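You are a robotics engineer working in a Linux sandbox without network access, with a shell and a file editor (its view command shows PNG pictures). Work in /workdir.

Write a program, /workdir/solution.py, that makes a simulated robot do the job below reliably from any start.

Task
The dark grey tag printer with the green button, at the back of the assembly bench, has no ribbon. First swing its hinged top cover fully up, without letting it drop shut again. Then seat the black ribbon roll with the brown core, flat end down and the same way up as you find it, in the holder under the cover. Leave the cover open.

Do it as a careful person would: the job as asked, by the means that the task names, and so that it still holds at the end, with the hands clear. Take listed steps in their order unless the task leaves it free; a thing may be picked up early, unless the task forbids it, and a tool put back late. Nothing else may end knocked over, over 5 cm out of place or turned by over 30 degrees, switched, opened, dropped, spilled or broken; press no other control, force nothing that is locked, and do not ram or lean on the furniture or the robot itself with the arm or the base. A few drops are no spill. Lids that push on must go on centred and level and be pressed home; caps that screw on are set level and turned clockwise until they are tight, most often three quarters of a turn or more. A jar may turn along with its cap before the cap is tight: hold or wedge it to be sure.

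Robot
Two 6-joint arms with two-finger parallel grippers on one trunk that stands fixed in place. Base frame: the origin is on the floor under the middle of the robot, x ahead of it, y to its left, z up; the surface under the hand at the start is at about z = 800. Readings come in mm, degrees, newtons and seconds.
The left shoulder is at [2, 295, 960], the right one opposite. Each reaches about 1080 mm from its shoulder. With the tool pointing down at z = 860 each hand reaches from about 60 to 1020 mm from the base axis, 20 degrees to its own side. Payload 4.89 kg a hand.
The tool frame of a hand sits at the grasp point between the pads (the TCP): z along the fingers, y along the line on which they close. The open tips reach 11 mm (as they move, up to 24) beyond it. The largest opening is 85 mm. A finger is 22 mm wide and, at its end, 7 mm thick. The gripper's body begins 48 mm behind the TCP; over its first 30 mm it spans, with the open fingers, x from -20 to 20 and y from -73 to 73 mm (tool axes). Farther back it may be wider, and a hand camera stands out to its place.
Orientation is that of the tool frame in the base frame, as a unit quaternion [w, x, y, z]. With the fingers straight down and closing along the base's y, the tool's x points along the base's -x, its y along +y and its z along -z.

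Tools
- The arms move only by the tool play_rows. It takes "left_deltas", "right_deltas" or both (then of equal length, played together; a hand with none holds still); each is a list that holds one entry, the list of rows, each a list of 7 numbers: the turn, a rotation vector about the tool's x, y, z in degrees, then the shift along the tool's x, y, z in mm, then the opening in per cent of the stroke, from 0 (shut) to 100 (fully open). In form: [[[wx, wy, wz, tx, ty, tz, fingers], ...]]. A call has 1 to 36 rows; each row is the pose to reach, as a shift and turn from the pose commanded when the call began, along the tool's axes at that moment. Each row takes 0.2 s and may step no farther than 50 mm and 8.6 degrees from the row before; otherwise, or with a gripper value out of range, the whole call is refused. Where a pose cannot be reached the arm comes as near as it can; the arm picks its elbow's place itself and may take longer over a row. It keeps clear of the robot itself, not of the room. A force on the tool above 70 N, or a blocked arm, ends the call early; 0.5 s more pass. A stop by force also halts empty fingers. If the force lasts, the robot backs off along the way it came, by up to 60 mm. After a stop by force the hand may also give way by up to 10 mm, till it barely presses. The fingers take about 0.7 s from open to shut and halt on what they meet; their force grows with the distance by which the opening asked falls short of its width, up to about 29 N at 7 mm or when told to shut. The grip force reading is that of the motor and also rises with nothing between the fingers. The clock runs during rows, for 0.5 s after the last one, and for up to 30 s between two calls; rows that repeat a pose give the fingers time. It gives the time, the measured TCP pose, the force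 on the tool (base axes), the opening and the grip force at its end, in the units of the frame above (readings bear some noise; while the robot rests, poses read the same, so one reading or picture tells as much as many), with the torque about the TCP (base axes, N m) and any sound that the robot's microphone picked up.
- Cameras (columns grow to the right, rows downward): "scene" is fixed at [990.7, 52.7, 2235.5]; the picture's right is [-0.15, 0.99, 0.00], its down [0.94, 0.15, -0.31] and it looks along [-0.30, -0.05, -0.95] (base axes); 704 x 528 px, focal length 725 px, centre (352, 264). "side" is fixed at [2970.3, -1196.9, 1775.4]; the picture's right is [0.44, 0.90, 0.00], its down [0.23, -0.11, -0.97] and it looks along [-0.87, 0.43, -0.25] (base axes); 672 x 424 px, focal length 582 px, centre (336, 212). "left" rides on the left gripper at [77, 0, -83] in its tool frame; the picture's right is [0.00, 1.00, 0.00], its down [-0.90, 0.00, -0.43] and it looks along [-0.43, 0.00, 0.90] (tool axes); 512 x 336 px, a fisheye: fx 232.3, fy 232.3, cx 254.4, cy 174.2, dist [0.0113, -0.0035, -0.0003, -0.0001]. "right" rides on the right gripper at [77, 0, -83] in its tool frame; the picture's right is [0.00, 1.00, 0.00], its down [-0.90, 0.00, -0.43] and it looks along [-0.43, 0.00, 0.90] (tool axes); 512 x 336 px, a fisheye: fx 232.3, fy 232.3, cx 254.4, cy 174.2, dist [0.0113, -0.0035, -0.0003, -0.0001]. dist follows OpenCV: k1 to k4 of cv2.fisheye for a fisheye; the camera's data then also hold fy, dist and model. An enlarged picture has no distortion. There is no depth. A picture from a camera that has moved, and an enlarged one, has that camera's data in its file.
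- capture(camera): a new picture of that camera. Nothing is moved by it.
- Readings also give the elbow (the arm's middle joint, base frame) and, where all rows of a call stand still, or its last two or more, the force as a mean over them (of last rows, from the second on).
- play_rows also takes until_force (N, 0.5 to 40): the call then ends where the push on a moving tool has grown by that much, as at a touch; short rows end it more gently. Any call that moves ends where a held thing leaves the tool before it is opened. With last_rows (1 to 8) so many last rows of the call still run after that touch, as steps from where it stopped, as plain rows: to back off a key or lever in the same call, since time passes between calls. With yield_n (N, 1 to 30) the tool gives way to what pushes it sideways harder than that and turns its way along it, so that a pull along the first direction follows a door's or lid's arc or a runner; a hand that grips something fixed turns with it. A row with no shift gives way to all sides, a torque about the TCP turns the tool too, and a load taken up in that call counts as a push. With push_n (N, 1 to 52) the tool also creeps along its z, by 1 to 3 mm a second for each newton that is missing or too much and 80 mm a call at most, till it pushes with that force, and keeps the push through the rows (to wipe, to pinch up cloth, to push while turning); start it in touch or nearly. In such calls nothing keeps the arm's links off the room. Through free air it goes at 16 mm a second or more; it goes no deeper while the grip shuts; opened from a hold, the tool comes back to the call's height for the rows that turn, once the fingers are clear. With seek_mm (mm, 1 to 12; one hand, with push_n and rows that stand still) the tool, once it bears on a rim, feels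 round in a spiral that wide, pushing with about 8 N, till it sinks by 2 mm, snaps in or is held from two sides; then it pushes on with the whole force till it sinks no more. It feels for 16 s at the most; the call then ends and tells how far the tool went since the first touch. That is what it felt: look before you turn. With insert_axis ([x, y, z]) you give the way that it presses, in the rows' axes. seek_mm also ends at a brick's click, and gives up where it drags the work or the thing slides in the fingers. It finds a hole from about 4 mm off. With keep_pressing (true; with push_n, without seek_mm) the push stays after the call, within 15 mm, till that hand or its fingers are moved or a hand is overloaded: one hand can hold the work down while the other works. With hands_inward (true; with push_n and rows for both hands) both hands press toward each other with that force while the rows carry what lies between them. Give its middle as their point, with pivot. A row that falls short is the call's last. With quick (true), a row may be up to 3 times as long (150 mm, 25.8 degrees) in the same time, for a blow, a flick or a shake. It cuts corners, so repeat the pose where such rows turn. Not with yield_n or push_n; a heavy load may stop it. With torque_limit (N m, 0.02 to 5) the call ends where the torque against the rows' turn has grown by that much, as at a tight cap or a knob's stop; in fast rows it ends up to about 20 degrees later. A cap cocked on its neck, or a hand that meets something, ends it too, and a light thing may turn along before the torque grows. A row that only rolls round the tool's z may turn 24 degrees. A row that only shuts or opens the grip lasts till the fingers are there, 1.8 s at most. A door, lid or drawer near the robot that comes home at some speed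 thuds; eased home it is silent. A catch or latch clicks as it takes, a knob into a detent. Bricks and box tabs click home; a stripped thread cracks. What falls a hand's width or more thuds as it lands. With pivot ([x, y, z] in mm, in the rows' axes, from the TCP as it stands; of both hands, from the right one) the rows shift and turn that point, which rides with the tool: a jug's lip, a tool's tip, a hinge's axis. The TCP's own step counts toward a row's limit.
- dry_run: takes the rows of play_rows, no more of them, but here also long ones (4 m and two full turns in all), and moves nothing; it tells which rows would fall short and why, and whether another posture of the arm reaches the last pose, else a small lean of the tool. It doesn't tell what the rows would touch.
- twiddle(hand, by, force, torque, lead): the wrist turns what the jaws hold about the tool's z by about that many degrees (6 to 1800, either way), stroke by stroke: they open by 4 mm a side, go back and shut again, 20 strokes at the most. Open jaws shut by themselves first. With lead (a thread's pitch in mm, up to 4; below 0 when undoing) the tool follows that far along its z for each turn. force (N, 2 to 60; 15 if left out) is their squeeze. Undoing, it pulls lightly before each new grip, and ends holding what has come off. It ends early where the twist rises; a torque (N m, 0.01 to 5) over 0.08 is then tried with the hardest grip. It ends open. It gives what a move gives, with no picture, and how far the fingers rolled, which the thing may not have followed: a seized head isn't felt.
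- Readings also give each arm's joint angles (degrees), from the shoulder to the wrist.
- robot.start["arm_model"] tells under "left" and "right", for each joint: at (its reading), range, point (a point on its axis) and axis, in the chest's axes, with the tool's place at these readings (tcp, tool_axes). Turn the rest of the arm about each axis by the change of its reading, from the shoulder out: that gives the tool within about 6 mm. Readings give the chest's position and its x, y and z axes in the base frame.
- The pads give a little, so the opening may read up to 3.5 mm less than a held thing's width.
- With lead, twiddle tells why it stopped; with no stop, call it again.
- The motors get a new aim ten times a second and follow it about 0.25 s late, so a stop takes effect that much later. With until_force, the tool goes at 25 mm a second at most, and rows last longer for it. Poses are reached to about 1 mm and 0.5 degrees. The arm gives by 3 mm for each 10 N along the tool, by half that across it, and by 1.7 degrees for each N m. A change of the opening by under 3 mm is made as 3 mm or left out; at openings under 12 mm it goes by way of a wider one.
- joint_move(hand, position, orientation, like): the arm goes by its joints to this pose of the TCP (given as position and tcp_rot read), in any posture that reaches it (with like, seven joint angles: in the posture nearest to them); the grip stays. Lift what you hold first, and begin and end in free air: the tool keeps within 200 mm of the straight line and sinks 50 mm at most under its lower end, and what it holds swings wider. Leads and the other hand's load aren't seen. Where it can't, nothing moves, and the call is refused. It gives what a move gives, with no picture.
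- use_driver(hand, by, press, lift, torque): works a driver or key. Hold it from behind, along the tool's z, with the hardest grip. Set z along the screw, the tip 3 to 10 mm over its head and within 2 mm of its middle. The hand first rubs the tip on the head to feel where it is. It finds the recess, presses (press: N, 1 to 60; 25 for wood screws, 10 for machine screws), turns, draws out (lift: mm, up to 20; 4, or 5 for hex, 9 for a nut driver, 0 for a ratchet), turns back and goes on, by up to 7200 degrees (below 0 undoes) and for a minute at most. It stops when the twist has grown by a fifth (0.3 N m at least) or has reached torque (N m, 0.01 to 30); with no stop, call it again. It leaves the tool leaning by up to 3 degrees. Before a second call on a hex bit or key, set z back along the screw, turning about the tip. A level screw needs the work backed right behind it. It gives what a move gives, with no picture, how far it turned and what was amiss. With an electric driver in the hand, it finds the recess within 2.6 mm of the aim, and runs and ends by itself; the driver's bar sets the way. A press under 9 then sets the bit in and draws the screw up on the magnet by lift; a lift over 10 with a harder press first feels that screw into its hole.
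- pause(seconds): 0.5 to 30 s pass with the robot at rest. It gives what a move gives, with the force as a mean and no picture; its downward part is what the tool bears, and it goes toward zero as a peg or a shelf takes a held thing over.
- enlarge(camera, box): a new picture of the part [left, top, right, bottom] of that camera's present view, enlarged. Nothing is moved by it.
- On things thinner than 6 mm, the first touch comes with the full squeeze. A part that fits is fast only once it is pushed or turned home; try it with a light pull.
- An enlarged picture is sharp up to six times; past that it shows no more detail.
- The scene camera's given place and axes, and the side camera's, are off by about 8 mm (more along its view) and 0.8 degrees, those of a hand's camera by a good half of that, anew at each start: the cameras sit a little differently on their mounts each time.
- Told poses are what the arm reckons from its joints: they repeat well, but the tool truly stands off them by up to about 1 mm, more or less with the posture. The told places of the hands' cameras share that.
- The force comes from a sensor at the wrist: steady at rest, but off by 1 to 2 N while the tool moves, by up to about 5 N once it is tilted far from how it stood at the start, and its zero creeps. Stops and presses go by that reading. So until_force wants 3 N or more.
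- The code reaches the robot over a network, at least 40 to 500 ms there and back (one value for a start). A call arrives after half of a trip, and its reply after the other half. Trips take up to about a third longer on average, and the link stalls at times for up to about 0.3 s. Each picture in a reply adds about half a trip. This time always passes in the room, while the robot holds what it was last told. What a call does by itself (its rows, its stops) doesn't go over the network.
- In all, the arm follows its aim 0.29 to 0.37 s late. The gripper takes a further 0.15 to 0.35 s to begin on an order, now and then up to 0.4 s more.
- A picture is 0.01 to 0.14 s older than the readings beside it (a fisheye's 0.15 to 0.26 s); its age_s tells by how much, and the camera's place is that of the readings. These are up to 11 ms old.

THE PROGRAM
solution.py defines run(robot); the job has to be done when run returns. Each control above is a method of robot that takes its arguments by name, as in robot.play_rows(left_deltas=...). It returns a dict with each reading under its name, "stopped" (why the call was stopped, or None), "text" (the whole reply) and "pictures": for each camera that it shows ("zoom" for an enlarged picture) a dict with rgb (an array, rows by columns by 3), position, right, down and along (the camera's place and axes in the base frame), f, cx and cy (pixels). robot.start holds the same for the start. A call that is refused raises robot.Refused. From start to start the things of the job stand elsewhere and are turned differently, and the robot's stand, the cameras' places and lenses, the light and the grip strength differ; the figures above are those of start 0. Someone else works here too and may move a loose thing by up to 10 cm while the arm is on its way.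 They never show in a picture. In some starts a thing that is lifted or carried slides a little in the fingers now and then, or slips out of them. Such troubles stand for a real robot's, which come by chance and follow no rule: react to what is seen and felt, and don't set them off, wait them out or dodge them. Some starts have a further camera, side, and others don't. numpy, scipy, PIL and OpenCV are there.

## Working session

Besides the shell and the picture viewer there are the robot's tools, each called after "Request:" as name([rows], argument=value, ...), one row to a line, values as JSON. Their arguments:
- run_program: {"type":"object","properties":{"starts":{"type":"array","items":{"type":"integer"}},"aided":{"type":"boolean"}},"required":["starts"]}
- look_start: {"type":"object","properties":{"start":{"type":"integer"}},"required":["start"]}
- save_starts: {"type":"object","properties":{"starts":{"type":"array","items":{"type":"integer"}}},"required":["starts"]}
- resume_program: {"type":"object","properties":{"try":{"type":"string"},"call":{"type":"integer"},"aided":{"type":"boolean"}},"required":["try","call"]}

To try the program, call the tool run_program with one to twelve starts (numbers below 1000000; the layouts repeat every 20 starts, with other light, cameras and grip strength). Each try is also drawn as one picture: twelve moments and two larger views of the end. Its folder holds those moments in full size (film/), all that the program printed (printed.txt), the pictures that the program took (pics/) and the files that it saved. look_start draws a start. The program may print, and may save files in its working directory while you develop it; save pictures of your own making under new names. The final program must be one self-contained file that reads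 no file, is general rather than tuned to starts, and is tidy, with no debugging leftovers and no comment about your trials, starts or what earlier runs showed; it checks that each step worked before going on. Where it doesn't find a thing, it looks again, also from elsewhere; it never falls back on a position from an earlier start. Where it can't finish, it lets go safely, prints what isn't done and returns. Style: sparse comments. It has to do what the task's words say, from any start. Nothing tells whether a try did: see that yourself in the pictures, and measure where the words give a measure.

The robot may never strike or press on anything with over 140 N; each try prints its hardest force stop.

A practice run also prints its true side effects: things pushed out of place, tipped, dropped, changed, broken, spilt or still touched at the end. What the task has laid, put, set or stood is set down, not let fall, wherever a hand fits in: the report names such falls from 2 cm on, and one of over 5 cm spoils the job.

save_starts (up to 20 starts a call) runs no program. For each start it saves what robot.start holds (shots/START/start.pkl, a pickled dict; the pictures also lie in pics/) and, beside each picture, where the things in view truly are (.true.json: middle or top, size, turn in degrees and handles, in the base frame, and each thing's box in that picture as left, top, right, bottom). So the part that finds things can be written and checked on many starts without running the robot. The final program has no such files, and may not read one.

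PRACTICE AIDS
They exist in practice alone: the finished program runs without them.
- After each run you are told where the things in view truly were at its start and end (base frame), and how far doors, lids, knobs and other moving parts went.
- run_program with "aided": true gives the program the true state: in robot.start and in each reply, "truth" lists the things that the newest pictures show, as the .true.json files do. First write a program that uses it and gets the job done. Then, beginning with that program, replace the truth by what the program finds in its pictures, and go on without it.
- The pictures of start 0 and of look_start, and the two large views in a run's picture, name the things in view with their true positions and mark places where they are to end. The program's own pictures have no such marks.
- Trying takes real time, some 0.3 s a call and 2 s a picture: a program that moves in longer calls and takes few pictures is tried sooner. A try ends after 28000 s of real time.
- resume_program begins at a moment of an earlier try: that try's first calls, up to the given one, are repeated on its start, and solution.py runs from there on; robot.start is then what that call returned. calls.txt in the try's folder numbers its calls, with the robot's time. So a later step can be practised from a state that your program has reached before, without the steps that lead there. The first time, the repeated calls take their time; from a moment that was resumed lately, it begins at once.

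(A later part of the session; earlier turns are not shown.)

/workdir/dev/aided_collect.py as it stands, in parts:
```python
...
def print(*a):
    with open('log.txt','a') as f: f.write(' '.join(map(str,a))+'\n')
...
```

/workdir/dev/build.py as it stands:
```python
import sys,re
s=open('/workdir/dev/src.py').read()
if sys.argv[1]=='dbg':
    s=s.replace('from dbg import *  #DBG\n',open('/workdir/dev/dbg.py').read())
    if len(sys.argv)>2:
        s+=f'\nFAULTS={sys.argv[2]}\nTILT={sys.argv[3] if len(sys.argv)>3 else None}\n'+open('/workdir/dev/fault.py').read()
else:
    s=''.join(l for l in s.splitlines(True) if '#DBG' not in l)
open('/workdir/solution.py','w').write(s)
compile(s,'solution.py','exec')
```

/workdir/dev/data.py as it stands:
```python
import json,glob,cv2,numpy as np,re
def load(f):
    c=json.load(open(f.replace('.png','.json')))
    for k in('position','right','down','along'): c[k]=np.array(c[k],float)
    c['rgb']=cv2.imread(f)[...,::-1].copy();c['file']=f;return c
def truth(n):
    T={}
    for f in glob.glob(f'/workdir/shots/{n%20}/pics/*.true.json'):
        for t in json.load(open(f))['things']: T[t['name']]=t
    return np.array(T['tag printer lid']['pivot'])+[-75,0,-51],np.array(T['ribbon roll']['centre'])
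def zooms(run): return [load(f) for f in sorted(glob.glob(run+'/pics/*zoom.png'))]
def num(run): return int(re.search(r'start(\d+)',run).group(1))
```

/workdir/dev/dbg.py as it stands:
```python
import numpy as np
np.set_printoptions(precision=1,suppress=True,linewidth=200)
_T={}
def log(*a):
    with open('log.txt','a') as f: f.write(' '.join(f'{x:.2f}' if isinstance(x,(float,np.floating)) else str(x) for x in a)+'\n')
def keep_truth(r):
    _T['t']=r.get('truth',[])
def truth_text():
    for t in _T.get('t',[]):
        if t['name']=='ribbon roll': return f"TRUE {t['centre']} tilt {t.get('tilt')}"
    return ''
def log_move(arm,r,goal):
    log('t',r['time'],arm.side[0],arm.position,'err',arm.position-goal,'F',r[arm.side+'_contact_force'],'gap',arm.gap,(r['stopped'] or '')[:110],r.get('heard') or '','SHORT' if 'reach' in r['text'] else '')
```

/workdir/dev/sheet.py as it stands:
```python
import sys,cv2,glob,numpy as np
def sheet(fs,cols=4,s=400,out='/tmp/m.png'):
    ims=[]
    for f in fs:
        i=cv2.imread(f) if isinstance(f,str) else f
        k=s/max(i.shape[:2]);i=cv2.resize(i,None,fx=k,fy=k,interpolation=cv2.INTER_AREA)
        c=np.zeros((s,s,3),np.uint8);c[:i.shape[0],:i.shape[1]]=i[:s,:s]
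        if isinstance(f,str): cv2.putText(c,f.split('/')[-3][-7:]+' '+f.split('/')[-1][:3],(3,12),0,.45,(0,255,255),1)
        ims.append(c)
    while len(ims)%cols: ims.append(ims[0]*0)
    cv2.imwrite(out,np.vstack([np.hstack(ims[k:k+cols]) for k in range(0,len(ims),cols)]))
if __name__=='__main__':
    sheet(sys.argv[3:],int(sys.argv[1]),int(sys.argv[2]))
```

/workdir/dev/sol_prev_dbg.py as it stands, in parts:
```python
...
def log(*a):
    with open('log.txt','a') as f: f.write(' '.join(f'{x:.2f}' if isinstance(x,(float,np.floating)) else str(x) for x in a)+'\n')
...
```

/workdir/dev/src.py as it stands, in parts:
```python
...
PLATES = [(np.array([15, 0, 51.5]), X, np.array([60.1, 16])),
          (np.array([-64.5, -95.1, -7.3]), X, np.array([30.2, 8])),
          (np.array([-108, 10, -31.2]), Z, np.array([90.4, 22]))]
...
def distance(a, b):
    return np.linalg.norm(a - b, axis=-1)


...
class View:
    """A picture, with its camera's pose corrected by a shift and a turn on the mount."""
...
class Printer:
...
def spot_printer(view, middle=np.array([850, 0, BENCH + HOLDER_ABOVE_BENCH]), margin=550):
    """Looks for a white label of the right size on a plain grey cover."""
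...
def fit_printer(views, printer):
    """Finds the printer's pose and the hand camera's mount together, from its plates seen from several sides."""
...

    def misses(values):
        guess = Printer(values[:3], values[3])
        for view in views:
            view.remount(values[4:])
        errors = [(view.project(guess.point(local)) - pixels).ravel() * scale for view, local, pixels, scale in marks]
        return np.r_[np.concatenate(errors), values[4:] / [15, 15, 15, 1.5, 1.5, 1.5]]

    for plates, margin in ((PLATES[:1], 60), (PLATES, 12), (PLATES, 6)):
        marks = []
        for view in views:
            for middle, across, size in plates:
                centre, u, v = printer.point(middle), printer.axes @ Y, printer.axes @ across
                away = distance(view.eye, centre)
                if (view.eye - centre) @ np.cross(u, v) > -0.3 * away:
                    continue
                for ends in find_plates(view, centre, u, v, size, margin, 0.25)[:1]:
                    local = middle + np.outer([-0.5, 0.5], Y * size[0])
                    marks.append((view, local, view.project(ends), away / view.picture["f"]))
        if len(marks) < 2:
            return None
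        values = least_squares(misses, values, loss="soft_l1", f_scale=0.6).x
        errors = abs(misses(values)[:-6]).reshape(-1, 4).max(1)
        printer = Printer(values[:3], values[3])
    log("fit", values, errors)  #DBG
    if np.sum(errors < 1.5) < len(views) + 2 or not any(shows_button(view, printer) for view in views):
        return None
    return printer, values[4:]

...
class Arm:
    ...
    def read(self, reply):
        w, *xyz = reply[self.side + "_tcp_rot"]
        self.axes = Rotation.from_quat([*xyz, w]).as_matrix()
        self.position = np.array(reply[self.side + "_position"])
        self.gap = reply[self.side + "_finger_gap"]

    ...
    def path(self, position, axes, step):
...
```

Request:
run_program(starts=[146,149,141,144,142,145], aided=true)

```text
start 146: the program ran to its end; ended at 173 s after 91 calls; force stops 0; side effects: none; picture: runs/012_start146/film.png
truly, at the start (base frame, mm): tag printer lid middle [841.0, -25.0, 952.0], turned to -0.0 degrees (shut 0.0, open 100.0); ribbon roll middle [343.0, -117.0, 820.0], turned -1.0 degrees; loaded housing middle [514.0, 135.0, 811.0], turned -90.0 degrees; circuit board middle [514.0, 135.0, 810.0], turned -90.0 degrees; sensor middle [504.0, 5.0, 812.0], turned -90.0 degrees; loaded housing middle [594.0, 135.0, 811.0], turned -87.0 degrees; circuit board middle [594.0, 135.0, 810.0], turned -87.0 degrees; sensor middle [574.0, 5.0, 812.0], turned -94.0 degrees; cover middle [518.0, 277.0, 805.0], turned -89.0 degrees; counting scale tare button middle [716.0, 155.0, 852.0], slid to -0.0 (shut 0.0, open 5.0); tray middle [554.0, 275.0, 811.0], turned -91.0 degrees; cover middle [591.0, 273.0, 805.0], turned -89.0 degrees
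truly, at the end (base frame, mm): tag printer lid middle [932.0, -25.0, 1032.0], turned to 100.0 degrees (shut 0.0, open 100.0); ribbon roll middle [845.0, -26.0, 923.0], turned 54.0 degrees; tag printer ribbon seat top [845.0, -25.0, 903.0], turned -90.0 degrees; screwdriver direction switch middle [902.0, -276.0, 1064.0], slid to -0.0 (shut 0.0, open 10.0); electric screwdriver middle [881.0, -278.0, 978.0], turned -90.0 degrees; tag printer print button middle [800.0, -120.0, 902.0], slid to -0.0 (shut 0.0, open 5.0); tag printer power switch middle [728.0, -110.0, 860.0], turned to 0.0 degrees (shut 0.0, open 90.0); control unit lid middle [539.0, -162.0, 832.0], turned to -0.0 degrees (shut 0.0, open 110.0); control unit lid middle [539.0, -310.0, 832.0], turned to -0.0 degrees (shut 0.0, open 110.0); screwdriver charger power switch middle [805.0, -255.0, 862.0], turned to 0.0 degrees (shut 0.0, open 90.0); control unit middle [540.0, -162.0, 815.0], turned -84.0 degrees; control unit middle [539.0, -310.0, 815.0], turned -93.0 degrees
truly, parts that move: tag printer lid turns from 0 (shut) to 100 (open) degrees: -0 at the start, -0 to 100 on the way, 100 at the end; counting scale tare button slides from 0 (shut) to 5 (open) mm: -0 at the start, -0 to -0 on the way, -0 at the end; tag printer print button slides from 0 (shut) to 5 (open) mm: -0 at the start, -0 to -0 on the way, -0 at the end; tag printer power switch turns from 0 (shut) to 90 (open) degrees: 0 at the start, 0 to 0 on the way, 0 at the end; screwdriver direction switch slides from 0 (shut) to 10 (open) mm: -0 at the start, -0 to -0 on the way, -0 at the end; screwdriver charger power switch turns from 0 (shut) to 90 (open) degrees: 0 at the start, 0 to 0 on the way, 0 at the end; control unit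 lid turns from 0 (shut) to 110 (open) degrees: -0 at the start, -0 to -0 on the way, -0 at the end; counting scale pan slides from -1 (shut) to 9 (open) mm: -0 at the start, -0 to -0 on the way, -0 at the end
Done: the cover is open and the roll is seated.

start 149: the program ran to its end; ended at 222 s after 144 calls; force stops 0; side effects: none; picture: runs/012_start149/film.png
truly, at the start (base frame, mm): tag printer lid middle [841.0, 25.0, 952.0], turned to -0.0 degrees (shut 0.0, open 100.0); ribbon roll middle [320.0, 53.0, 820.0], turned -28.0 degrees; control unit lid middle [453.0, -110.0, 832.0], turned to -0.0 degrees (shut 0.0, open 110.0); control unit lid middle [453.0, -260.0, 832.0], turned to -0.0 degrees (shut 0.0, open 110.0); control unit middle [453.0, -110.0, 815.0], turned -86.0 degrees; control unit middle [453.0, -260.0, 815.0], turned -93.0 degrees; sensor middle [488.0, 55.0, 812.0], turned -94.0 degrees; sensor middle [418.0, 55.0, 812.0], turned -90.0 degrees; tag printer power switch middle [728.0, -60.0, 860.0], turned to 0.0 degrees (shut 0.0, open 90.0); loaded housing middle [428.0, 185.0, 811.0], turned -90.0 degrees; circuit board middle [428.0, 185.0, 810.0], turned -90.0 degrees
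truly, at the end (base frame, mm): tag printer lid middle [932.0, 25.0, 1032.0], turned to 100.0 degrees (shut 0.0, open 100.0); ribbon roll middle [848.0, 25.0, 923.0], turned -9.0 degrees; tag printer ribbon seat top [845.0, 25.0, 903.0], turned -90.0 degrees; counting scale tare button middle [716.0, 205.0, 852.0], slid to -0.0 (shut 0.0, open 5.0); counting scale power switch middle [715.0, 355.0, 856.0], turned to 0.0 degrees (shut 0.0, open 90.0); loaded housing middle [508.0, 185.0, 811.0], turned -87.0 degrees; circuit board middle [508.0, 185.0, 810.0], turned -87.0 degrees; counting scale pan middle [850.0, 280.0, 877.0], slid to -0.0 (shut -1.0, open 9.0); cover middle [505.0, 323.0, 805.0], turned -89.0 degrees; loaded housing middle [428.0, 185.0, 811.0], turned -90.0 degrees; sensor middle [488.0, 55.0, 812.0], turned -94.0 degrees; circuit board middle [428.0, 185.0, 810.0], turned -90.0 degrees
truly, parts that move: tag printer lid turns from 0 (shut) to 100 (open) degrees: -0 at the start, -0 to 100 on the way, 100 at the end; control unit lid turns from 0 (shut) to 110 (open) degrees: -0 at the start, -0 to -0 on the way, -0 at the end; control unit lid turns from 0 (shut) to 110 (open) degrees: -0 at the start, -0 to -0 on the way, -0 at the end; tag printer power switch turns from 0 (shut) to 90 (open) degrees: 0 at the start, 0 to 0 on the way, 0 at the end; tag printer print button slides from 0 (shut) to 5 (open) mm: -0 at the start, -0 to -0 on the way, -0 at the end; screwdriver direction switch slides from 0 (shut) to 10 (open) mm: -0 at the start, -0 to -0 on the way, -0 at the end; screwdriver charger power switch turns from 0 (shut) to 90 (open) degrees: 0 at the start, 0 to 0 on the way, 0 at the end; counting scale tare button slides from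 0 (shut) to 5 (open) mm: -0 at the start, -0 to -0 on the way, -0 at the end
Done: the cover is open and the roll is seated.

start 141: the program ran to its end; ended at 138 s after 104 calls; force stops 0; side effects: none; picture: runs/012_start141/film.png
truly, at the start (base frame, mm): tag printer lid middle [891.0, -25.0, 952.0], turned to -0.0 degrees (shut 0.0, open 100.0); ribbon roll middle [364.0, -121.0, 820.0], turned 107.0 degrees
truly, at the end (base frame, mm): tag printer lid middle [982.0, -25.0, 1032.0], turned to 100.0 degrees (shut 0.0, open 100.0); ribbon roll middle [625.0, -92.0, 827.0], turned -165.0 degrees; tag printer ribbon seat top [895.0, -25.0, 903.0], turned -90.0 degrees; control unit screw middle [528.0, -206.0, 841.0], slid to 0.0 (shut 0.0, open 6.0); control unit screw middle [527.0, -264.0, 835.0], slid to 6.0 (shut 0.0, open 6.0); control unit lid middle [524.0, -160.0, 832.0], turned to -0.0 degrees (shut 0.0, open 110.0); control unit screw middle [522.0, -114.0, 841.0], slid to 0.0 (shut 0.0, open 6.0); control unit lid middle [525.0, -310.0, 832.0], turned to -0.0 degrees (shut 0.0, open 110.0); control unit middle [525.0, -160.0, 815.0], turned -86.0 degrees; control unit screw middle [523.0, -356.0, 835.0], slid to 6.0 (shut 0.0, open 6.0); tag printer power switch middle [778.0, -110.0, 860.0], turned to 0.0 degrees (shut 0.0, open 90.0); control unit middle [525.0, -310.0, 815.0], turned -93.0 degrees; tag printer print button middle [850.0, -120.0, 902.0], slid to -0.0 (shut 0.0, open 5.0); electric screwdriver middle [931.0, -278.0, 978.0], turned -90.0 degrees; screwdriver charger power switch middle [855.0, -255.0, 862.0], turned to 0.0 degrees (shut 0.0, open 90.0); screwdriver direction switch middle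 [952.0, -276.0, 1064.0], slid to -0.0 (shut 0.0, open 10.0)
truly, parts that move: tag printer lid turns from 0 (shut) to 100 (open) degrees: -0 at the start, -0 to 100 on the way, 100 at the end; tag printer print button slides from 0 (shut) to 5 (open) mm: -0 at the start, -0 to -0 on the way, -0 at the end; tag printer power switch turns from 0 (shut) to 90 (open) degrees: 0 at the start, 0 to 0 on the way, 0 at the end; screwdriver direction switch slides from 0 (shut) to 10 (open) mm: -0 at the start, -0 to -0 on the way, -0 at the end; counting scale tare button slides from 0 (shut) to 5 (open) mm: -0 at the start, -0 to -0 on the way, -0 at the end; screwdriver charger power switch turns from 0 (shut) to 90 (open) degrees: 0 at the start, 0 to 0 on the way, 0 at the end; counting scale pan slides from -1 (shut) to 9 (open) mm: -0 at the start, -0 to -0 on the way, -0 at the end; control unit lid turns from 0 (shut) to 110 (open) degrees: -0 at the start, -0 to -0 on the way, -0 at the end
Not done: seating the roll (no upright roll was found).

start 144: the program ran to its end; ended at 127 s after 92 calls; force stops 0; side effects: none; picture: runs/012_start144/film.png
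truly, at the start (base frame, mm): tag printer lid middle [891.0, 25.0, 952.0], turned to -0.0 degrees (shut 0.0, open 100.0); ribbon roll middle [380.0, -229.0, 820.0], turned -169.0 degrees; loaded housing middle [569.0, 185.0, 811.0], turned -90.0 degrees; circuit board middle [569.0, 185.0, 810.0], turned -90.0 degrees; cover middle [573.0, 327.0, 805.0], turned -89.0 degrees; tray middle [609.0, 325.0, 811.0], turned -91.0 degrees; loaded housing middle [649.0, 185.0, 811.0], turned -87.0 degrees
truly, at the end (base frame, mm): tag printer lid middle [982.0, 25.0, 1032.0], turned to 100.0 degrees (shut 0.0, open 100.0); ribbon roll middle [887.0, 21.0, 930.0], turned 180.0 degrees; control unit screw middle [596.0, -214.0, 835.0], slid to 6.0 (shut 0.0, open 6.0); control unit screw middle [597.0, -156.0, 841.0], slid to 0.0 (shut 0.0, open 6.0); control unit lid middle [594.0, -260.0, 832.0], turned to -0.0 degrees (shut 0.0, open 110.0); control unit screw middle [592.0, -306.0, 835.0], slid to 6.0 (shut 0.0, open 6.0); control unit lid middle [594.0, -110.0, 832.0], turned to -0.0 degrees (shut 0.0, open 110.0); control unit middle [594.0, -260.0, 815.0], turned -93.0 degrees; control unit middle [594.0, -110.0, 815.0], turned -86.0 degrees; electric screwdriver middle [931.0, -228.0, 978.0], turned -90.0 degrees; tag printer power switch middle [778.0, -60.0, 860.0], turned to 0.0 degrees (shut 0.0, open 90.0); screwdriver charger power switch middle [855.0, -205.0, 862.0], turned to 0.0 degrees (shut 0.0, open 90.0); screwdriver direction switch middle [952.0, -226.0, 1064.0], slid to -0.0 (shut 0.0, open 10.0); tag printer print button middle [850.0, -70.0, 902.0], slid to -0.0 (shut 0.0, open 5.0); bracket bush middle [600.0, -440.0, 823.0], slid to 0.0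 (shut 0.0, open 8.0); connector pin row middle [680.0, -440.0, 826.0], slid to 0.0 (shut 0.0, open 6.0)
truly, parts that move: tag printer lid turns from 0 (shut) to 100 (open) degrees: -0 at the start, -0 to 100 on the way, 100 at the end; tag printer print button slides from 0 (shut) to 5 (open) mm: -0 at the start, -0 to -0 on the way, -0 at the end; tag printer power switch turns from 0 (shut) to 90 (open) degrees: 0 at the start, 0 to 0 on the way, 0 at the end; screwdriver direction switch slides from 0 (shut) to 10 (open) mm: -0 at the start, -0 to -0 on the way, -0 at the end; screwdriver charger power switch turns from 0 (shut) to 90 (open) degrees: 0 at the start, 0 to 0 on the way, 0 at the end; counting scale tare button slides from 0 (shut) to 5 (open) mm: -0 at the start, -0 to -0 on the way, -0 at the end; control unit lid turns from 0 (shut) to 110 (open) degrees: -0 at the start, -0 to -0 on the way, -0 at the end; counting scale pan slides from -1 (shut) to 9 (open) mm: -0 at the start, -0 to -0 on the way, -0 at the end
Not done: seating the roll (no upright roll was found).

start 142: the program ran to its end; ended at 147 s after 110 calls; force stops 0; side effects: none; picture: runs/012_start142/film.png
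truly, at the start (base frame, mm): tag printer lid middle [891.0, 75.0, 952.0], turned to -0.0 degrees (shut 0.0, open 100.0); ribbon roll middle [383.0, 192.0, 820.0], turned -112.0 degrees; loaded housing middle [595.0, 265.0, 811.0], turned -90.0 degrees; circuit board middle [595.0, 265.0, 810.0], turned -90.0 degrees; cover middle [599.0, 407.0, 805.0], turned -89.0 degrees; counting scale tare button middle [767.0, 255.0, 852.0], slid to -0.0 (shut 0.0, open 5.0); tray middle [635.0, 405.0, 811.0], turned -91.0 degrees; counting scale power switch middle [765.0, 405.0, 856.0], turned to 0.0 degrees (shut 0.0, open 90.0); loaded housing middle [675.0, 265.0, 811.0], turned -87.0 degrees; circuit board middle [675.0, 265.0, 810.0], turned -87.0 degrees; cover middle [672.0, 403.0, 805.0], turned -89.0 degrees; sensor middle [585.0, 135.0, 812.0], turned -90.0 degrees
truly, at the end (base frame, mm): tag printer lid middle [982.0, 75.0, 1032.0], turned to 100.0 degrees (shut 0.0, open 100.0); ribbon roll middle [736.0, -156.0, 827.0], turned -81.0 degrees; tag printer ribbon seat top [895.0, 75.0, 903.0], turned -90.0 degrees; control unit screw middle [618.0, -226.0, 835.0], slid to 6.0 (shut 0.0, open 6.0); control unit lid middle [619.0, -180.0, 832.0], turned to -0.0 degrees (shut 0.0, open 110.0); control unit screw middle [622.0, -134.0, 835.0], slid to 6.0 (shut 0.0, open 6.0); control unit middle [620.0, -180.0, 815.0], turned -93.0 degrees; control unit screw middle [623.0, -76.0, 841.0], slid to 0.0 (shut 0.0, open 6.0); bracket bush middle [600.0, -390.0, 823.0], slid to 0.0 (shut 0.0, open 8.0); control unit lid middle [619.0, -31.0, 832.0], turned to -0.0 degrees (shut 0.0, open 110.0); connector pin row middle [680.0, -390.0, 826.0], slid to 0.0 (shut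 0.0, open 6.0); electric screwdriver middle [931.0, -178.0, 978.0], turned -90.0 degrees; bracket middle [600.0, -390.0, 811.0], turned -85.0 degrees; connector middle [680.0, -390.0, 811.0], turned -96.0 degrees; control unit middle [619.0, -31.0, 815.0], turned -86.0 degrees; screwdriver charger power switch middle [855.0, -155.0, 862.0], turned to 0.0 degrees (shut 0.0, open 90.0)
truly, parts that move: tag printer lid turns from 0 (shut) to 100 (open) degrees: -0 at the start, -0 to 100 on the way, 100 at the end; counting scale tare button slides from 0 (shut) to 5 (open) mm: -0 at the start, -0 to -0 on the way, -0 at the end; counting scale power switch turns from 0 (shut) to 90 (open) degrees: 0 at the start, 0 to 0 on the way, 0 at the end; tag printer print button slides from 0 (shut) to 5 (open) mm: -0 at the start, -0 to -0 on the way, -0 at the end; tag printer power switch turns from 0 (shut) to 90 (open) degrees: 0 at the start, 0 to 0 on the way, 0 at the end; screwdriver charger power switch turns from 0 (shut) to 90 (open) degrees: 0 at the start, 0 to 0 on the way, 0 at the end; control unit lid turns from 0 (shut) to 110 (open) degrees: -0 at the start, -0 to -0 on the way, -0 at the end; control unit screw slides from 0 (shut) to 6 (open) mm: 0 at the start, 0 to 6 on the way, 0 at the end
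Not done: seating the roll (no upright roll was found).

start 145: the program ran to its end; ended at 155 s after 100 calls; force stops 0; side effects: none; picture: runs/012_start145/film.png
truly, at the start (base frame, mm): tag printer lid middle [941.0, 25.0, 952.0], turned to -0.0 degrees (shut 0.0, open 100.0); ribbon roll middle [431.0, -225.0, 820.0], turned -39.0 degrees; tag printer ribbon seat top [945.0, 25.0, 903.0], turned -90.0 degrees
truly, at the end (base frame, mm): tag printer lid middle [1032.0, 25.0, 1032.0], turned to 100.0 degrees (shut 0.0, open 100.0); ribbon roll middle [949.0, 25.0, 929.0], turned 4.0 degrees; tag printer ribbon seat top [945.0, 25.0, 903.0], turned -90.0 degrees; control unit screw middle [553.0, -214.0, 835.0], slid to 6.0 (shut 0.0, open 6.0); control unit screw middle [554.0, -156.0, 841.0], slid to 0.0 (shut 0.0, open 6.0); control unit lid middle [550.0, -260.0, 832.0], turned to -0.0 degrees (shut 0.0, open 110.0); control unit screw middle [549.0, -306.0, 835.0], slid to 6.0 (shut 0.0, open 6.0); control unit lid middle [550.0, -110.0, 832.0], turned to -0.0 degrees (shut 0.0, open 110.0); control unit middle [551.0, -260.0, 815.0], turned -93.0 degrees; control unit middle [551.0, -110.0, 815.0], turned -86.0 degrees; bracket bush middle [650.0, -440.0, 823.0], slid to 0.0 (shut 0.0, open 8.0); tag printer power switch middle [828.0, -60.0, 860.0], turned to 0.0 degrees (shut 0.0, open 90.0); bracket middle [650.0, -440.0, 811.0], turned -85.0 degrees; connector pin row middle [730.0, -440.0, 826.0], slid to 0.0 (shut 0.0, open 6.0); screwdriver charger power switch middle [905.0, -205.0, 862.0], turned to 0.0 degrees (shut 0.0, open 90.0); electric screwdriver middle [980.0, -228.0, 978.0], turned -90.0 degrees
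truly, parts that move: tag printer lid turns from 0 (shut) to 100 (open) degrees: -0 at the start, -0 to 100 on the way, 100 at the end; tag printer print button slides from 0 (shut) to 5 (open) mm: -0 at the start, -0 to -0 on the way, -0 at the end; tag printer power switch turns from 0 (shut) to 90 (open) degrees: 0 at the start, 0 to 0 on the way, 0 at the end; screwdriver direction switch slides from 0 (shut) to 10 (open) mm: -0 at the start, -0 to -0 on the way, -0 at the end; screwdriver charger power switch turns from 0 (shut) to 90 (open) degrees: 0 at the start, 0 to 0 on the way, 0 at the end; counting scale tare button slides from 0 (shut) to 5 (open) mm: -0 at the start, -0 to -0 on the way, -0 at the end; counting scale pan slides from -1 (shut) to 9 (open) mm: -0 at the start, -0 to -0 on the way, -0 at the end; control unit lid turns from 0 (shut) to 110 (open) degrees: -0 at the start, -0 to -0 on the way, -0 at the end
Not done: seating the roll (no upright roll was found).
```

```bash
cd /workdir/runs; for s in 141 144 142 145; do echo == $s; sed -n '/FAULT drop/,$p' 012_start$s/log.txt | grep -vE "^t .*gap 8" | cut -c1-130 | head -14; done; echo == 149; sed -n '/FAULT/,$p' 012_start149/log.txt | grep -E "foot|FAULT|stopped" | cut -c1-130
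f=""; for s in 141 144 142 145; do n=$(grep -cE "^(roll|no roll|cover)" 012_start$s/log.txt); k=$(sed '/FAULT drop/q' 012_start$s/log.txt | grep -cE "^(roll|no roll|cover)"); f="$f $(ls $PWD/012_start$s/pics/*zoom.png | sed -n $((k+5))p) $(ls $PWD/012_start$s/pics/*scene.png | tail -1)"; done; python3 ../dev/sheet.py 4 400 $f
```

```text
== 141
FAULT drop at [ 549.1 -106.3  909.5]
t 100.10 r [ 549.1 -106.4  909.6] err [ 0.  -0.1  0. ] F [0.8, 0.2, -0.1] gap 0.00   
t 101.80 r [ 549.5 -106.2 1023. ] err [ 0.4  0.2 -0.2] F [1.4, -0.1, -0.7] gap 0.00   
no roll near [ 549.5 -106.2  840.2] TRUE [625.0, -92.0, 827.0] tilt 90
no roll near [ 363.  -111.   840.2] TRUE [625.0, -92.0, 827.0] tilt 90
no roll near [ 497.  -302.   840.2] TRUE [625.0, -92.0, 827.0] tilt 90
no roll near [400.    0.  840.2] TRUE [625.0, -92.0, 827.0] tilt 90
no roll near [ 400.  -220.   840.2] TRUE [625.0, -92.0, 827.0] tilt 90
no roll near [400.  220.  840.2] TRUE [625.0, -92.0, 827.0] tilt 90
no roll near [640.  220.  840.2] TRUE [625.0, -92.0, 827.0] tilt 90
no roll near [640.    0.  840.2] TRUE [625.0, -92.0, 827.0] tilt 90
no roll near [ 640.  -220.   840.2] TRUE [625.0, -92.0, 827.0] tilt 90
== 144
FAULT drop at [ 864.8   34.9 1009. ]
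t 93.40 l [ 864.8   35.  1008.5] err [0. 0. 0.] F [1.1, 0.7, 0.0] gap 0.00   
t 94.30 l [ 865.1   35.1 1024.7] err [0.3 0.1 0.3] F [1.1, 0.4, -0.6] gap 0.00   
no roll near [865.1  35.1 841.4] TRUE [887.0, 21.0, 930.0] tilt 90
no roll near [ 392.  -236.   841.4] TRUE [887.0, 21.0, 930.0] tilt 90
no roll near [400.    0.  841.4] TRUE [887.0, 21.0, 930.0] tilt 90
no roll near [ 400.  -220.   841.4] TRUE [887.0, 21.0, 930.0] tilt 90
no roll near [400.  220.  841.4] TRUE [887.0, 21.0, 930.0] tilt 90
no roll near [640.  220.  841.4] TRUE [887.0, 21.0, 930.0] tilt 90
no roll near [640.    0.  841.4] TRUE [887.0, 21.0, 930.0] tilt 90
no roll near [ 640.  -220.   841.4] TRUE [887.0, 21.0, 930.0] tilt 90
== 142
FAULT drop at [ 755.    74.9 1007.7]
t 95.90 l [ 754.9   74.9 1007.7] err [0.1 0.1 0. ] F [0.8, 1.4, -1.6] gap 0.00   
t 96.80 l [ 755.1   75.  1023.2] err [0.2 0.1 0.6] F [1.2, 1.6, -1.0] gap 0.00   
no roll near [755.1  75.  839.6] TRUE [736.0, -156.0, 827.0] tilt 90
no roll near [ 590.  -409.   839.6] TRUE [736.0, -156.0, 827.0] tilt 90
no roll near [369.  181.  839.6] TRUE [736.0, -156.0, 827.0] tilt 90
no roll near [ 590.  -409.   839.6] TRUE [736.0, -156.0, 827.0] tilt 90
no roll near [400.    0.  839.6] TRUE [736.0, -156.0, 827.0] tilt 90
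no roll near [ 400.  -220.   839.6] TRUE [736.0, -156.0, 827.0] tilt 90
no roll near [400.  220.  839.6] TRUE [736.0, -156.0, 827.0] tilt 90
no roll near [640.  220.  839.6] TRUE [736.0, -156.0, 827.0] tilt 90
no roll near [640.    0.  839.6] TRUE [736.0, -156.0, 827.0] tilt 90
no roll near [ 640.  -220.   839.6] TRUE [736.0, -156.0, 827.0] tilt 90
== 145
FAULT drop at [ 941.7   23.6 1008.5]
t 106.10 l [ 941.4   23.9 1008.6] err [ 0.  -0.1 -0.1] F [-1.3, 1.5, -0.6] gap 0.00   
t 107.20 l [ 941.5   24.1 1023.3] err [ 0.1  0.2 -0.1] F [-1.0, 1.5, -0.7] gap 0.00   
no roll near [941.5  24.1 840.4] TRUE [949.0, 25.0, 929.0] tilt 90
no roll near [ 577.  -115.   840.4] TRUE [949.0, 25.0, 929.0] tilt 90
no roll near [ 432.  -232.   840.4] TRUE [949.0, 25.0, 929.0] tilt 90
no roll near [ 577.  -115.   840.4] TRUE [949.0, 25.0, 929.0] tilt 90
no roll near [400.    0.  840.4] TRUE [949.0, 25.0, 929.0] tilt 90
no roll near [ 400.  -220.   840.4] TRUE [949.0, 25.0, 929.0] tilt 90
no roll near [400.  220.  840.4] TRUE [949.0, 25.0, 929.0] tilt 90
no roll near [640.  220.  840.4] TRUE [949.0, 25.0, 929.0] tilt 90
no roll near [640.    0.  840.4] TRUE [949.0, 25.0, 929.0] tilt 90
no roll near [ 640.  -220.   840.4] TRUE [949.0, 25.0, 929.0] tilt 90
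== 149
FAULT ('aim', [5, 0, 0]) [1, 0]
t 181.40 l [847.1  23.7 957.3] err [-0.1 -0.4 17.2] F [0.3, -1.1, 0.1] gap 53.20 stopped in row 5 (left hand): the force on the to
foot [-0.1 -0.4 12.2] False
t 190.70 l [846.7  23.7 957.1] err [ 0.3 -0.  17.4] F [0.6, 0.0, 0.3] gap 53.20 stopped in row 5 (left hand): the force on the too
foot [ 0.3 -0.  12.4] False
t 200.00 l [849.4  24.3 957.1] err [-0.1  0.6 16.9] F [0.4, -0.3, 1.3] gap 53.20 stopped in row 6 (left hand): the force on the to
foot [ 2.9  0.6 11.9] False
t 210.20 l [843.8  23.7 945.3] err [0.5 0.1 5.7] F [0.5, -0.4, 1.1] gap 53.20 stopped in row 10 (left hand): the force on the tool
foot [-2.5  0.1  0.7] False
```

View /tmp/m.png

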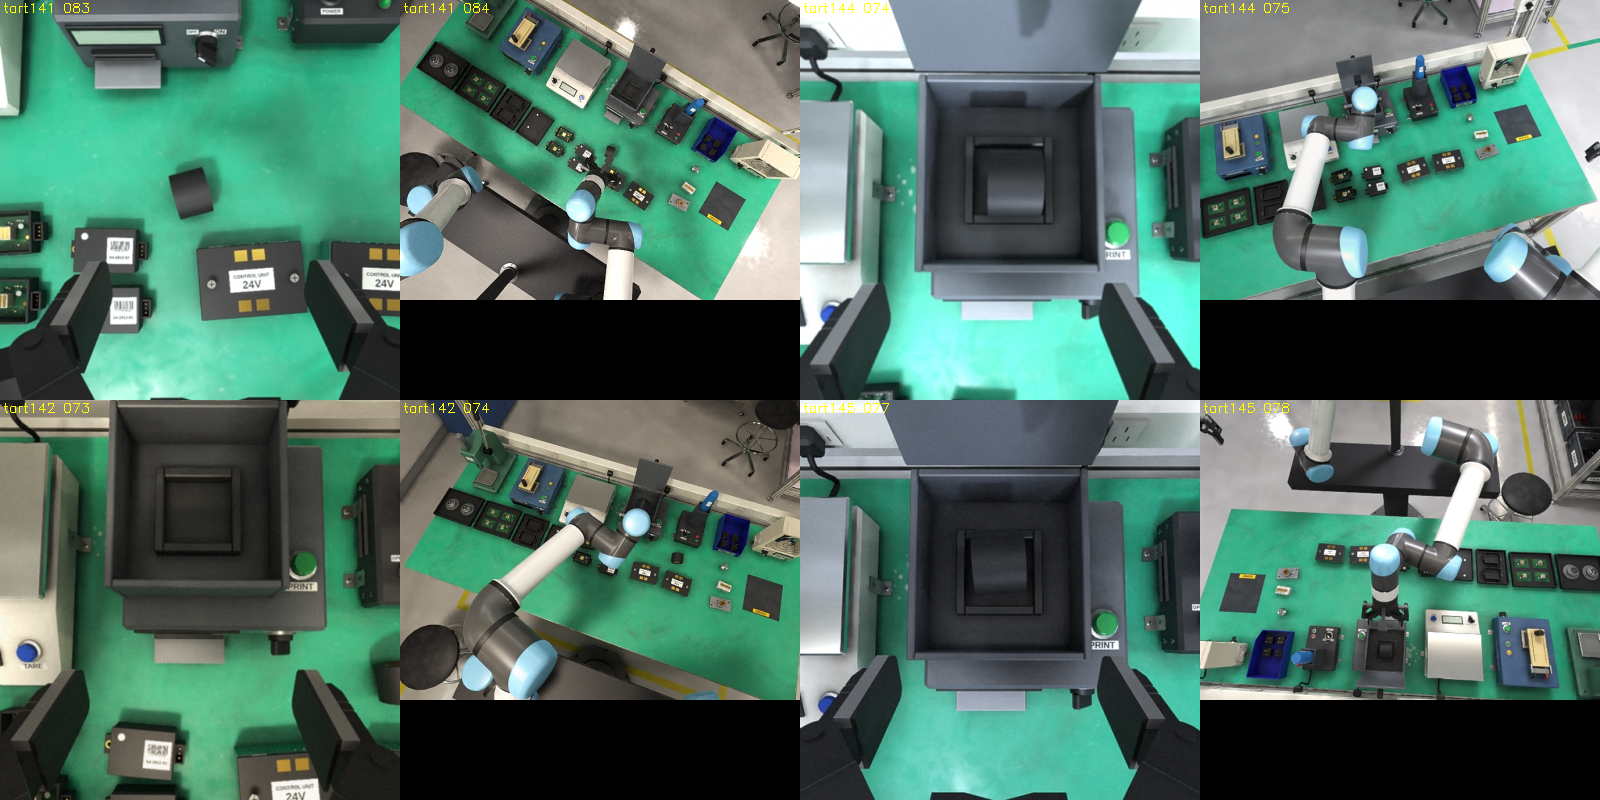

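```bash
cd /workdir/runs; sed '/FAULT/q' 012_start149/log.txt | grep -v "^axis" | sed -n '18,200p' | sed 's/err \[[^]]*\]//' | cut -c1-150
```

```text
t 82.80 l [ 702.2   -6.9 1010.1]  F [0.9, -0.9, 0.2] gap 85.10   
t 87.40 l [ 744.2  -31.4 1069.1]  F [0.3, -0.9, -0.4] gap 85.10   
fit [845.   24.3 905.2  -0.    0.1  -1.5   8.7  -0.4   0.1   0.3] [0.1 0.3 0.1 0.2 0.1 0.1 0.1 0.2 0.2]
t 92.50 l [ 720.1   24.8 1004.4]  F [1.7, 0.0, -0.7] gap 42.90   
t 93.80 l [753.6  24.1 992.1]  F [0.4, -0.7, 0.0] gap 42.90   
t 97.40 l [785.5  24.5 980.2]  F [0.9, -0.8, -1.2] gap 42.90   
t 99.60 l [785.4  24.3 980.3]  F [1.7, -1.7, -1.1] gap 16.30   
t 103.70 l [ 832.    24.2 1059.6]  F [-4.6, -2.7, -1.9] gap 16.30   
t 105.70 l [ 832.2   24.2 1059.7]  F [-0.1, -1.6, -0.8] gap 42.90   
t 107.10 l [ 808.8   24.3 1103.5]  F [0.1, -0.5, -0.3] gap 42.90   
t 109.50 l [ 690.2   23.8 1080.5]  F [0.7, 0.1, -0.3] gap 42.90   
cover 40 0.46
t 114.20 l [ 689.4   25.8 1002.4]  F [1.8, -0.8, -0.9] gap 0.00   
t 119.20 l [ 790.9   23.9 1013.7]  F [0.6, -0.1, -1.2] gap 0.00   
t 123.20 l [ 895.8   24.2 1056.8]  F [0.2, -0.9, -1.3] gap 0.00   
t 125.30 l [ 905.9   23.7 1053.5]  F [0.4, 0.0, -0.6] gap 0.00 stopped in row 7 (left hand): the force on the tool changed by as much as was asked; th
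t 127.30 l [ 835.9   24.5 1068.9]  F [1.5, -0.2, -1.4] gap 85.10   
t 132.90 l [ 771.3   24.1 1155.8]  F [1.0, -0.3, -0.7] gap 85.10   
cover 100 0.62
t 136.00 l [ 674.5   23.9 1074.6]  F [0.9, -0.3, 0.3] gap 85.10   
t 139.60 l [ 332.1   43.4 1053.9]  F [0.2, -0.2, -0.4] gap 85.10   
roll [320.5  52.1 844.7] 2 TRUE [320.0, 53.0, 820.0] tilt 0
t 142.80 l [316.6  52.6 953.8]  F [0.4, -0.6, -0.7] gap 85.10   
roll [320.2  52.7 843.6] 2 TRUE [320.0, 53.0, 820.0] tilt 0
t 145.70 l [316.5  53.4 870. ]  F [0.9, -0.4, 0.2] gap 85.10   
no roll near [320.2  52.7 843.6] TRUE [272.0, -13.0, 820.0] tilt 0
t 148.80 l [316.3  53.1 954. ]  F [0.7, -0.5, -0.6] gap 85.10   
roll [272.5 -12.6 842.7] 2 TRUE [272.0, -13.0, 820.0] tilt 0
t 152.00 l [268.3 -10.9 951.2]  F [0.8, -0.8, 0.7] gap 85.10   
roll [272.3 -13.  843.8] 2 TRUE [272.0, -13.0, 820.0] tilt 0
t 154.90 l [268.7 -10.9 871.2]  F [0.8, -0.5, 0.7] gap 85.10   
roll [272.2 -12.9 842.5] 2 TRUE [272.0, -13.0, 820.0] tilt 0
t 159.70 l [268.5 -11.5 842.1]  F [0.6, -1.3, -0.6] gap 85.10   
roll [272.3 -12.9 842.2] 1 TRUE [272.0, -13.0, 820.0] tilt 0
t 163.50 l [268.4 -11.6 841.9]  F [0.0, -0.7, -0.5] gap 53.20   
FAULT ('aim', [5, 0, 0]) [1, 0]
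```

```bash
cd /workdir/runs; head -18 012_start149/log.txt | sed 's/F \[[^]]*\]//' | cut -c1-130; ls 012_start149/pics | head -22 | tr '\n' ' '; python3 ../dev/sheet.py 5 320 $PWD/012_start149/pics/000_scene.png $(ls $PWD/012_start149/pics/*.png | sed -n 4,40p | grep -v side | head -14)
```

```text
t 3.70 r [ 330.2 -600.2 1250.3] err [ 0.2 -0.2  0.3]  gap 85.10   
t 6.90 l [ 746.3  -17.1 1068.6] err [ 0.2 -0.3  0.4]  gap 85.10   
t 13.80 l [ 757.5  -28.1 1057.9] err [0.4 0.7 0.5]  gap 85.10   
t 20.60 l [ 701.6   -6.6 1009.6] err [-0.1  0.3 -0.4]  gap 85.10   
t 25.30 l [ 745.2  -31.6 1068.4] err [ 0.2 -0.6 -0.3]  gap 85.10   
t 32.30 l [ 328.9  599.1 1252.5] err [-1.1 -0.9  2.5]  gap 85.10   
t 33.40 r [ 330.4 -600.1 1248.9] err [ 0.4 -0.1 -1.1]  gap 85.10   
t 34.80 r [ 329.3 -599.5 1250. ] err [-0.7  0.5  0. ]  gap 85.10   
t 40.00 l [ 745.1  -17.2 1067.9] err [-1.  -0.7 -0.3]  gap 85.10   
t 46.80 l [ 757.   -28.7 1057.6] err [-0.1  0.1  0.2]  gap 85.10   
t 53.70 l [ 701.5   -6.9 1010.4] err [-0.2 -0.   0.4]  gap 85.10   
t 58.30 l [ 745.7  -31.1 1068.5] err [ 0.7 -0.1 -0.2]  gap 85.10   
t 61.00 r [ 330.4 -600.3 1250.8] err [ 0.4 -0.3  0.8]  gap 85.10   
t 64.20 l [ 638.3    0.5 1285. ] err [-0.   0.5 -0.4]  gap 85.10   
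t 66.80 r [ 329.6 -600.2 1249.6] err [-0.4 -0.2 -0.4]  gap 85.10   
t 69.00 l [ 729.2   -7.9 1068.4] err [-0.4 -1.1  0.2]  gap 85.10   
t 75.90 l [ 757.6  -28.7 1057.6] err [-0.   0.4  0.2]  gap 85.10   
t 82.80 l [ 702.2   -6.9 1010.1] err [0.5 0.2 0.1]  gap 85.10   
000_left.json 000_left.png 000_right.json 000_right.png 000_scene.json 000_scene.png 000_side.json 000_side.png 005_zoom.json 005_zoom.png 009_zoom.json 009_zoom.png 013_zoom.json 013_zoom.png 017_zoom.json 017_zoom.png 021_scene.json 021_scene.png 026_zoom.json 026_zoom.png 030_zoom.json 030_zoom.png 
```

View /tmp/m.png

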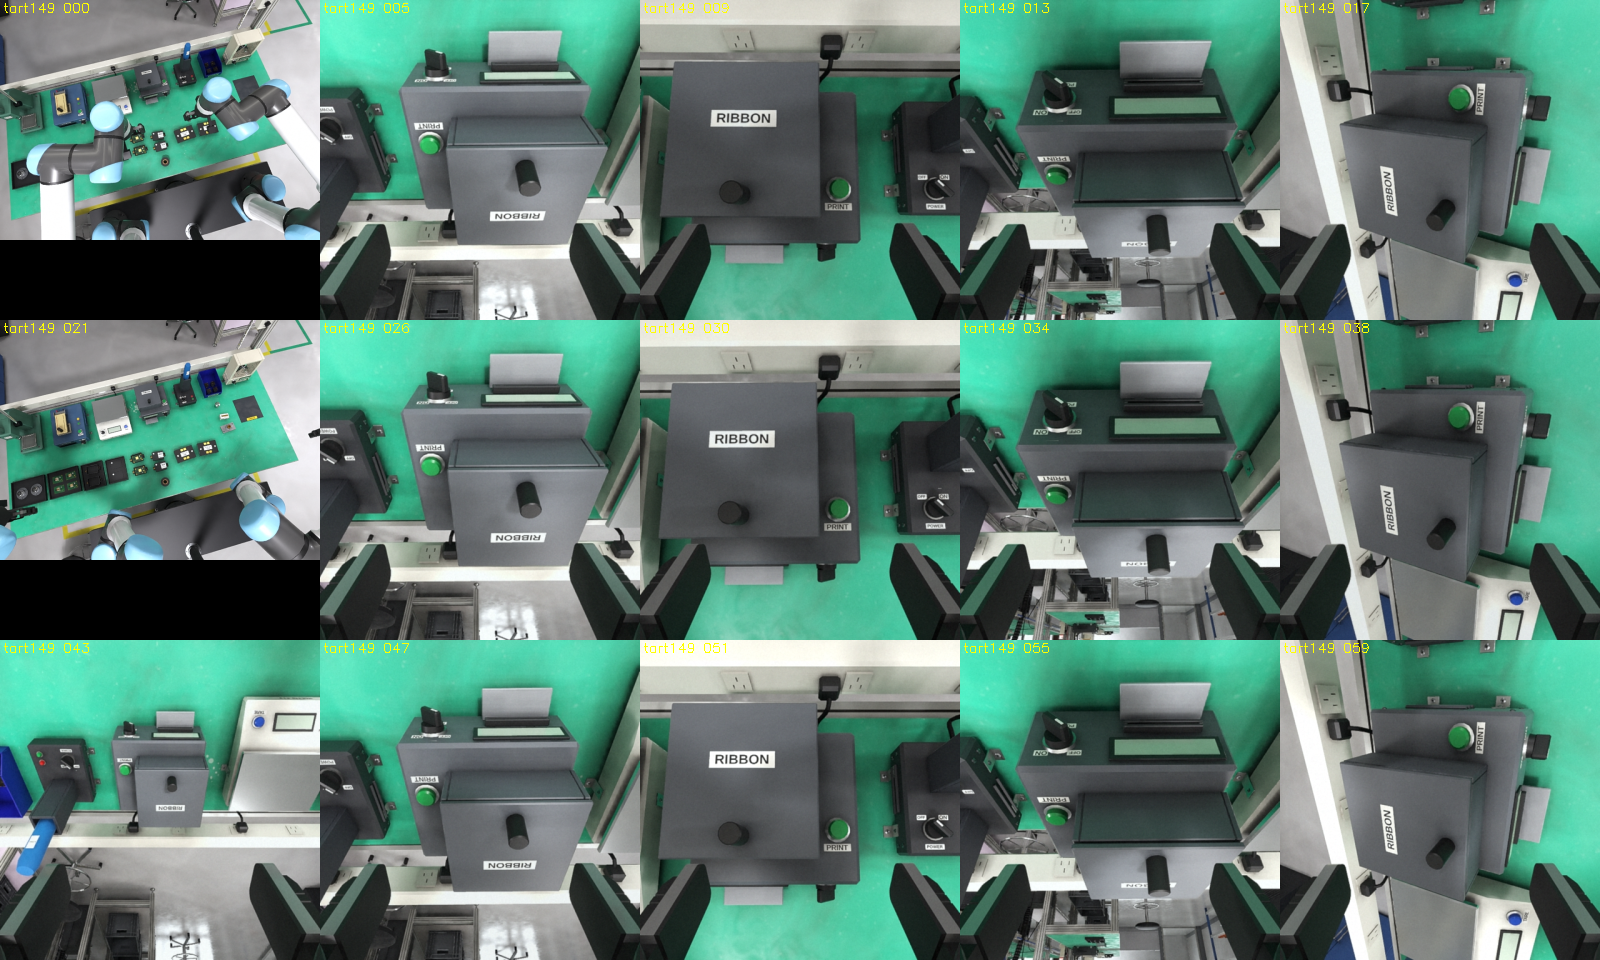

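```bash
cd /workdir; cat > /tmp/t14.py <<'E'
import sys;sys.path.insert(0,'/workdir/dev')
from data import *
import src
from src import *
np.set_printoptions(precision=1,suppress=True,linewidth=250)
src.log=print
r='/workdir/runs/012_start149'
Zs=zooms(r)
p=spot_printer(View(load(r+'/pics/000_scene.png')));print(p.seat,p.heading)
fp=src.find_plates
def f(*a):
    o=fp(*a); 
    if a[-1]<1: print('   ',a[4],a[5],[(e.mean(0),round(distance(*e),1)) for e in o][:2]); 
    return o
src.find_plates=f
for z in Zs[:4]:
    q=spot_printer(View(z),p.seat,100);print(q and (q.seat,q.heading));p=q or p
print(fit_printer([View(z) for z in Zs[:4]],p))
E
python3 /tmp/t14.py
```

```text
[860.5  13.2 903. ] -0.0
(array([849. ,  26.2, 903. ]), np.float64(-0.0))
(array([848. ,  28.1, 903. ]), np.float64(-0.0))
None
(array([850. ,  27.3, 903. ]), np.float64(-0.0))
    [60.1 16. ] 60 [(array([864.1,  26.1, 954.5]), np.float64(62.9))]
    [60.1 16. ] 60 [(array([862.9,  28.3, 954.5]), np.float64(63.4))]
    [60.1 16. ] 60 [(array([861.9, -55.4, 954.5]), np.float64(55.4))]
    [60.1 16. ] 60 [(array([864.9,  27.2, 954.5]), np.float64(62.8))]
    [60.1 16. ] 12 []
    [30.2  8. ] 12 []
    [60.1 16. ] 12 [(array([ 720.5,   30.4, 1100.4]), np.float64(56.6))]
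    [30.2  8. ] 12 []
    [60.1 16. ] 12 []
    [30.2  8. ] 12 []
    [90.4 22. ] 12 []
None
```

```bash
cd /workdir; python3 - <<'E'
s=open('dev/src.py').read()
s=s.replace("""    for plates, margin in ((PLATES[:1], 60), (PLATES, 12), (PLATES, 6)):
        marks = []
        for view in views:
            for middle, across, size in plates:
""","""    for margin in (22, 10, 6):
        marks = []
        for view in views:
            for middle, across, size in PLATES:
""").replace("        if len(marks) < 2:\n","        if len(marks) < len(views):\n")
open('dev/src.py','w').write(s)
E
cat > /tmp/t15.py <<'E'
import sys;sys.path.insert(0,'/workdir/dev')
from data import *
import src
from src import *
from multiprocessing import Pool
np.set_printoptions(precision=1,suppress=True,linewidth=250)
L=[]
src.log=lambda *a:L.append(a)
def one(a):
    r,k=a
    rng=np.random.default_rng(num(r))
    S,c=truth(num(r));Zs=zooms(r)[k:k+4]
    p=Printer(S+[15,-12,0],0)
    for z in Zs: p=spot_printer(View(z),p.seat,100) or p
    out=[]
    for d in (0,5,5,8):
        L.clear()
        f=fit_printer([View(z) for z in Zs],Printer(p.seat+np.r_[rng.uniform(-d,d,2),0],p.heading+rng.uniform(-d,d)/3))
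        out.append(None if f is None else np.r_[f[0].seat-S,f[0].heading])
        if d==0: e=L[-1][2] if L else np.zeros(1)
    ok=all(o is not None and abs(o-out[0]).max()<0.5 for o in out)
    return f'{num(r)}: {out[0]} n{len(e)} {e.max():.1f}'+('' if ok else f' VAR {out}')
jobs=[(r,4 if num(r)==108 else 0) for r in sorted(glob.glob('/workdir/runs/009*')+glob.glob('/workdir/runs/01*'))]+[('/workdir/runs/012_start149',4),('/workdir/runs/012_start149',9),(glob.glob('/workdir/runs/*_start108')[0],0)]
with Pool(2) as P: print(' | '.join(P.map(one,jobs)))
E
time OMP_NUM_THREADS=1 python3 /tmp/t15.py
```

```text
0: [ 0.7 -1.5  2.1 -0.1] n9 0.2 | 21: [-0.8  1.   0.   0.3] n9 0.3 | 32: [ 0.2 -1.   0.1 -0.2] n9 0.3 | 102: [-0.2  1.2  0.4  0.2] n9 0.2 | 103: [-0.4 -0.6  2.1  0.2] n9 0.4 | 104: [ 0.  -0.1  1.1 -0. ] n9 0.2 | 105: [0.2 0.7 1.1 0. ] n9 0.4 | 106: [ 0.  -2.3  0.1 -0.1] n9 0.2 | 107: [ 0.5  0.4  0.6 -0.1] n9 0.2 | 108: [ 0.2 -0.1  1.7  0.2] n9 0.2 | 109: [-0.8 -0.5  1.8  0.2] n9 0.2 | 110: [-0.3  0.3  1.5  0.2] n9 0.2 | 111: [-0.7  0.8  0.2  0.1] n9 0.2 | 113: [-0.5 -0.3  0.1  0.2] n9 0.2 | 114: [-0.2  0.3  0.1 -0. ] n9 0.1 | 123: [-0.4  0.1  0.5 -0.1] n9 0.2 | 127: [-0.4 -0.7  0.3 -0.3] n9 0.3 | 130: [-0.4 -0.9  0.3  0. ] n9 0.2 | 132: [-0.3 -1.2  0.4  0.1] n9 0.4 | 141: [-1.4 -0.2  0.4  0.1] n9 0.2 | 142: [-0.3 -0.  -0.3  0. ] n9 0.2 | 144: [-0.6 -0.5  1.6  0.2] n9 0.3 | 145: [ 0.4 -0.5  0.1 -0.1] n9 0.2 | 146: [-1.7  0.6  0.6  0.2] n9 0.2 | 149: [ 0.3 -0.6  1.8 -0.1] n9 0.3 | 149: [ 0.  -0.5  2.1 -0. ] n9 0.2 | 149: [ 0.2 -0.7  2.2 -0.1] n9 0.3 | 108: [ 0.8 -0.3  0.5  0. ] n9 0.2
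real	0m14.143s
user	0m23.005s
sys	0m1.410s
```

```bash
cd /workdir/dev; python3 build.py dbg; cat > /workdir/dev/summ.py <<'E'
import sys,glob,re,numpy as np
for r in sorted(glob.glob(f'/workdir/runs/{sys.argv[1]}*')):
    try: L=open(r+'/log.txt').read().splitlines()
    except OSError: continue
    held=[];pos=None;gap=85;ax=None
    for l in L:
        v=[np.array(x.split(),float) for x in re.findall(r'\[([-\d. e]+)\]',l)]
        if l.startswith('t '): pos=v[0];gap=float(re.search(r'gap ([\d.]+)',l).group(1))
        if l.startswith('axis'): ax=v[0]
        if l.startswith('roll') and 45<gap<60: held.append(np.r_[v[0]-pos,ax[:2]])
    print(r[-8:],'fits',sum(l.startswith('fit') for l in L),'rolls',sum(l.startswith('roll') for l in L),'none',sum(l.startswith('no roll') for l in L),
      'cov',[l.split()[1] for l in L if l.startswith('cover')],'short',sum('SHORT' in l for l in L),'held',np.round(held[0],1).tolist() if held else None,[l[5:] for l in L if l.startswith('foot')],
      {re.search('stopped in row[^:]*: (.{25})',l).group(1) for l in L if 'stopped in row' in l and 'as much as' not in l})
E
```

```text
(no output)
```

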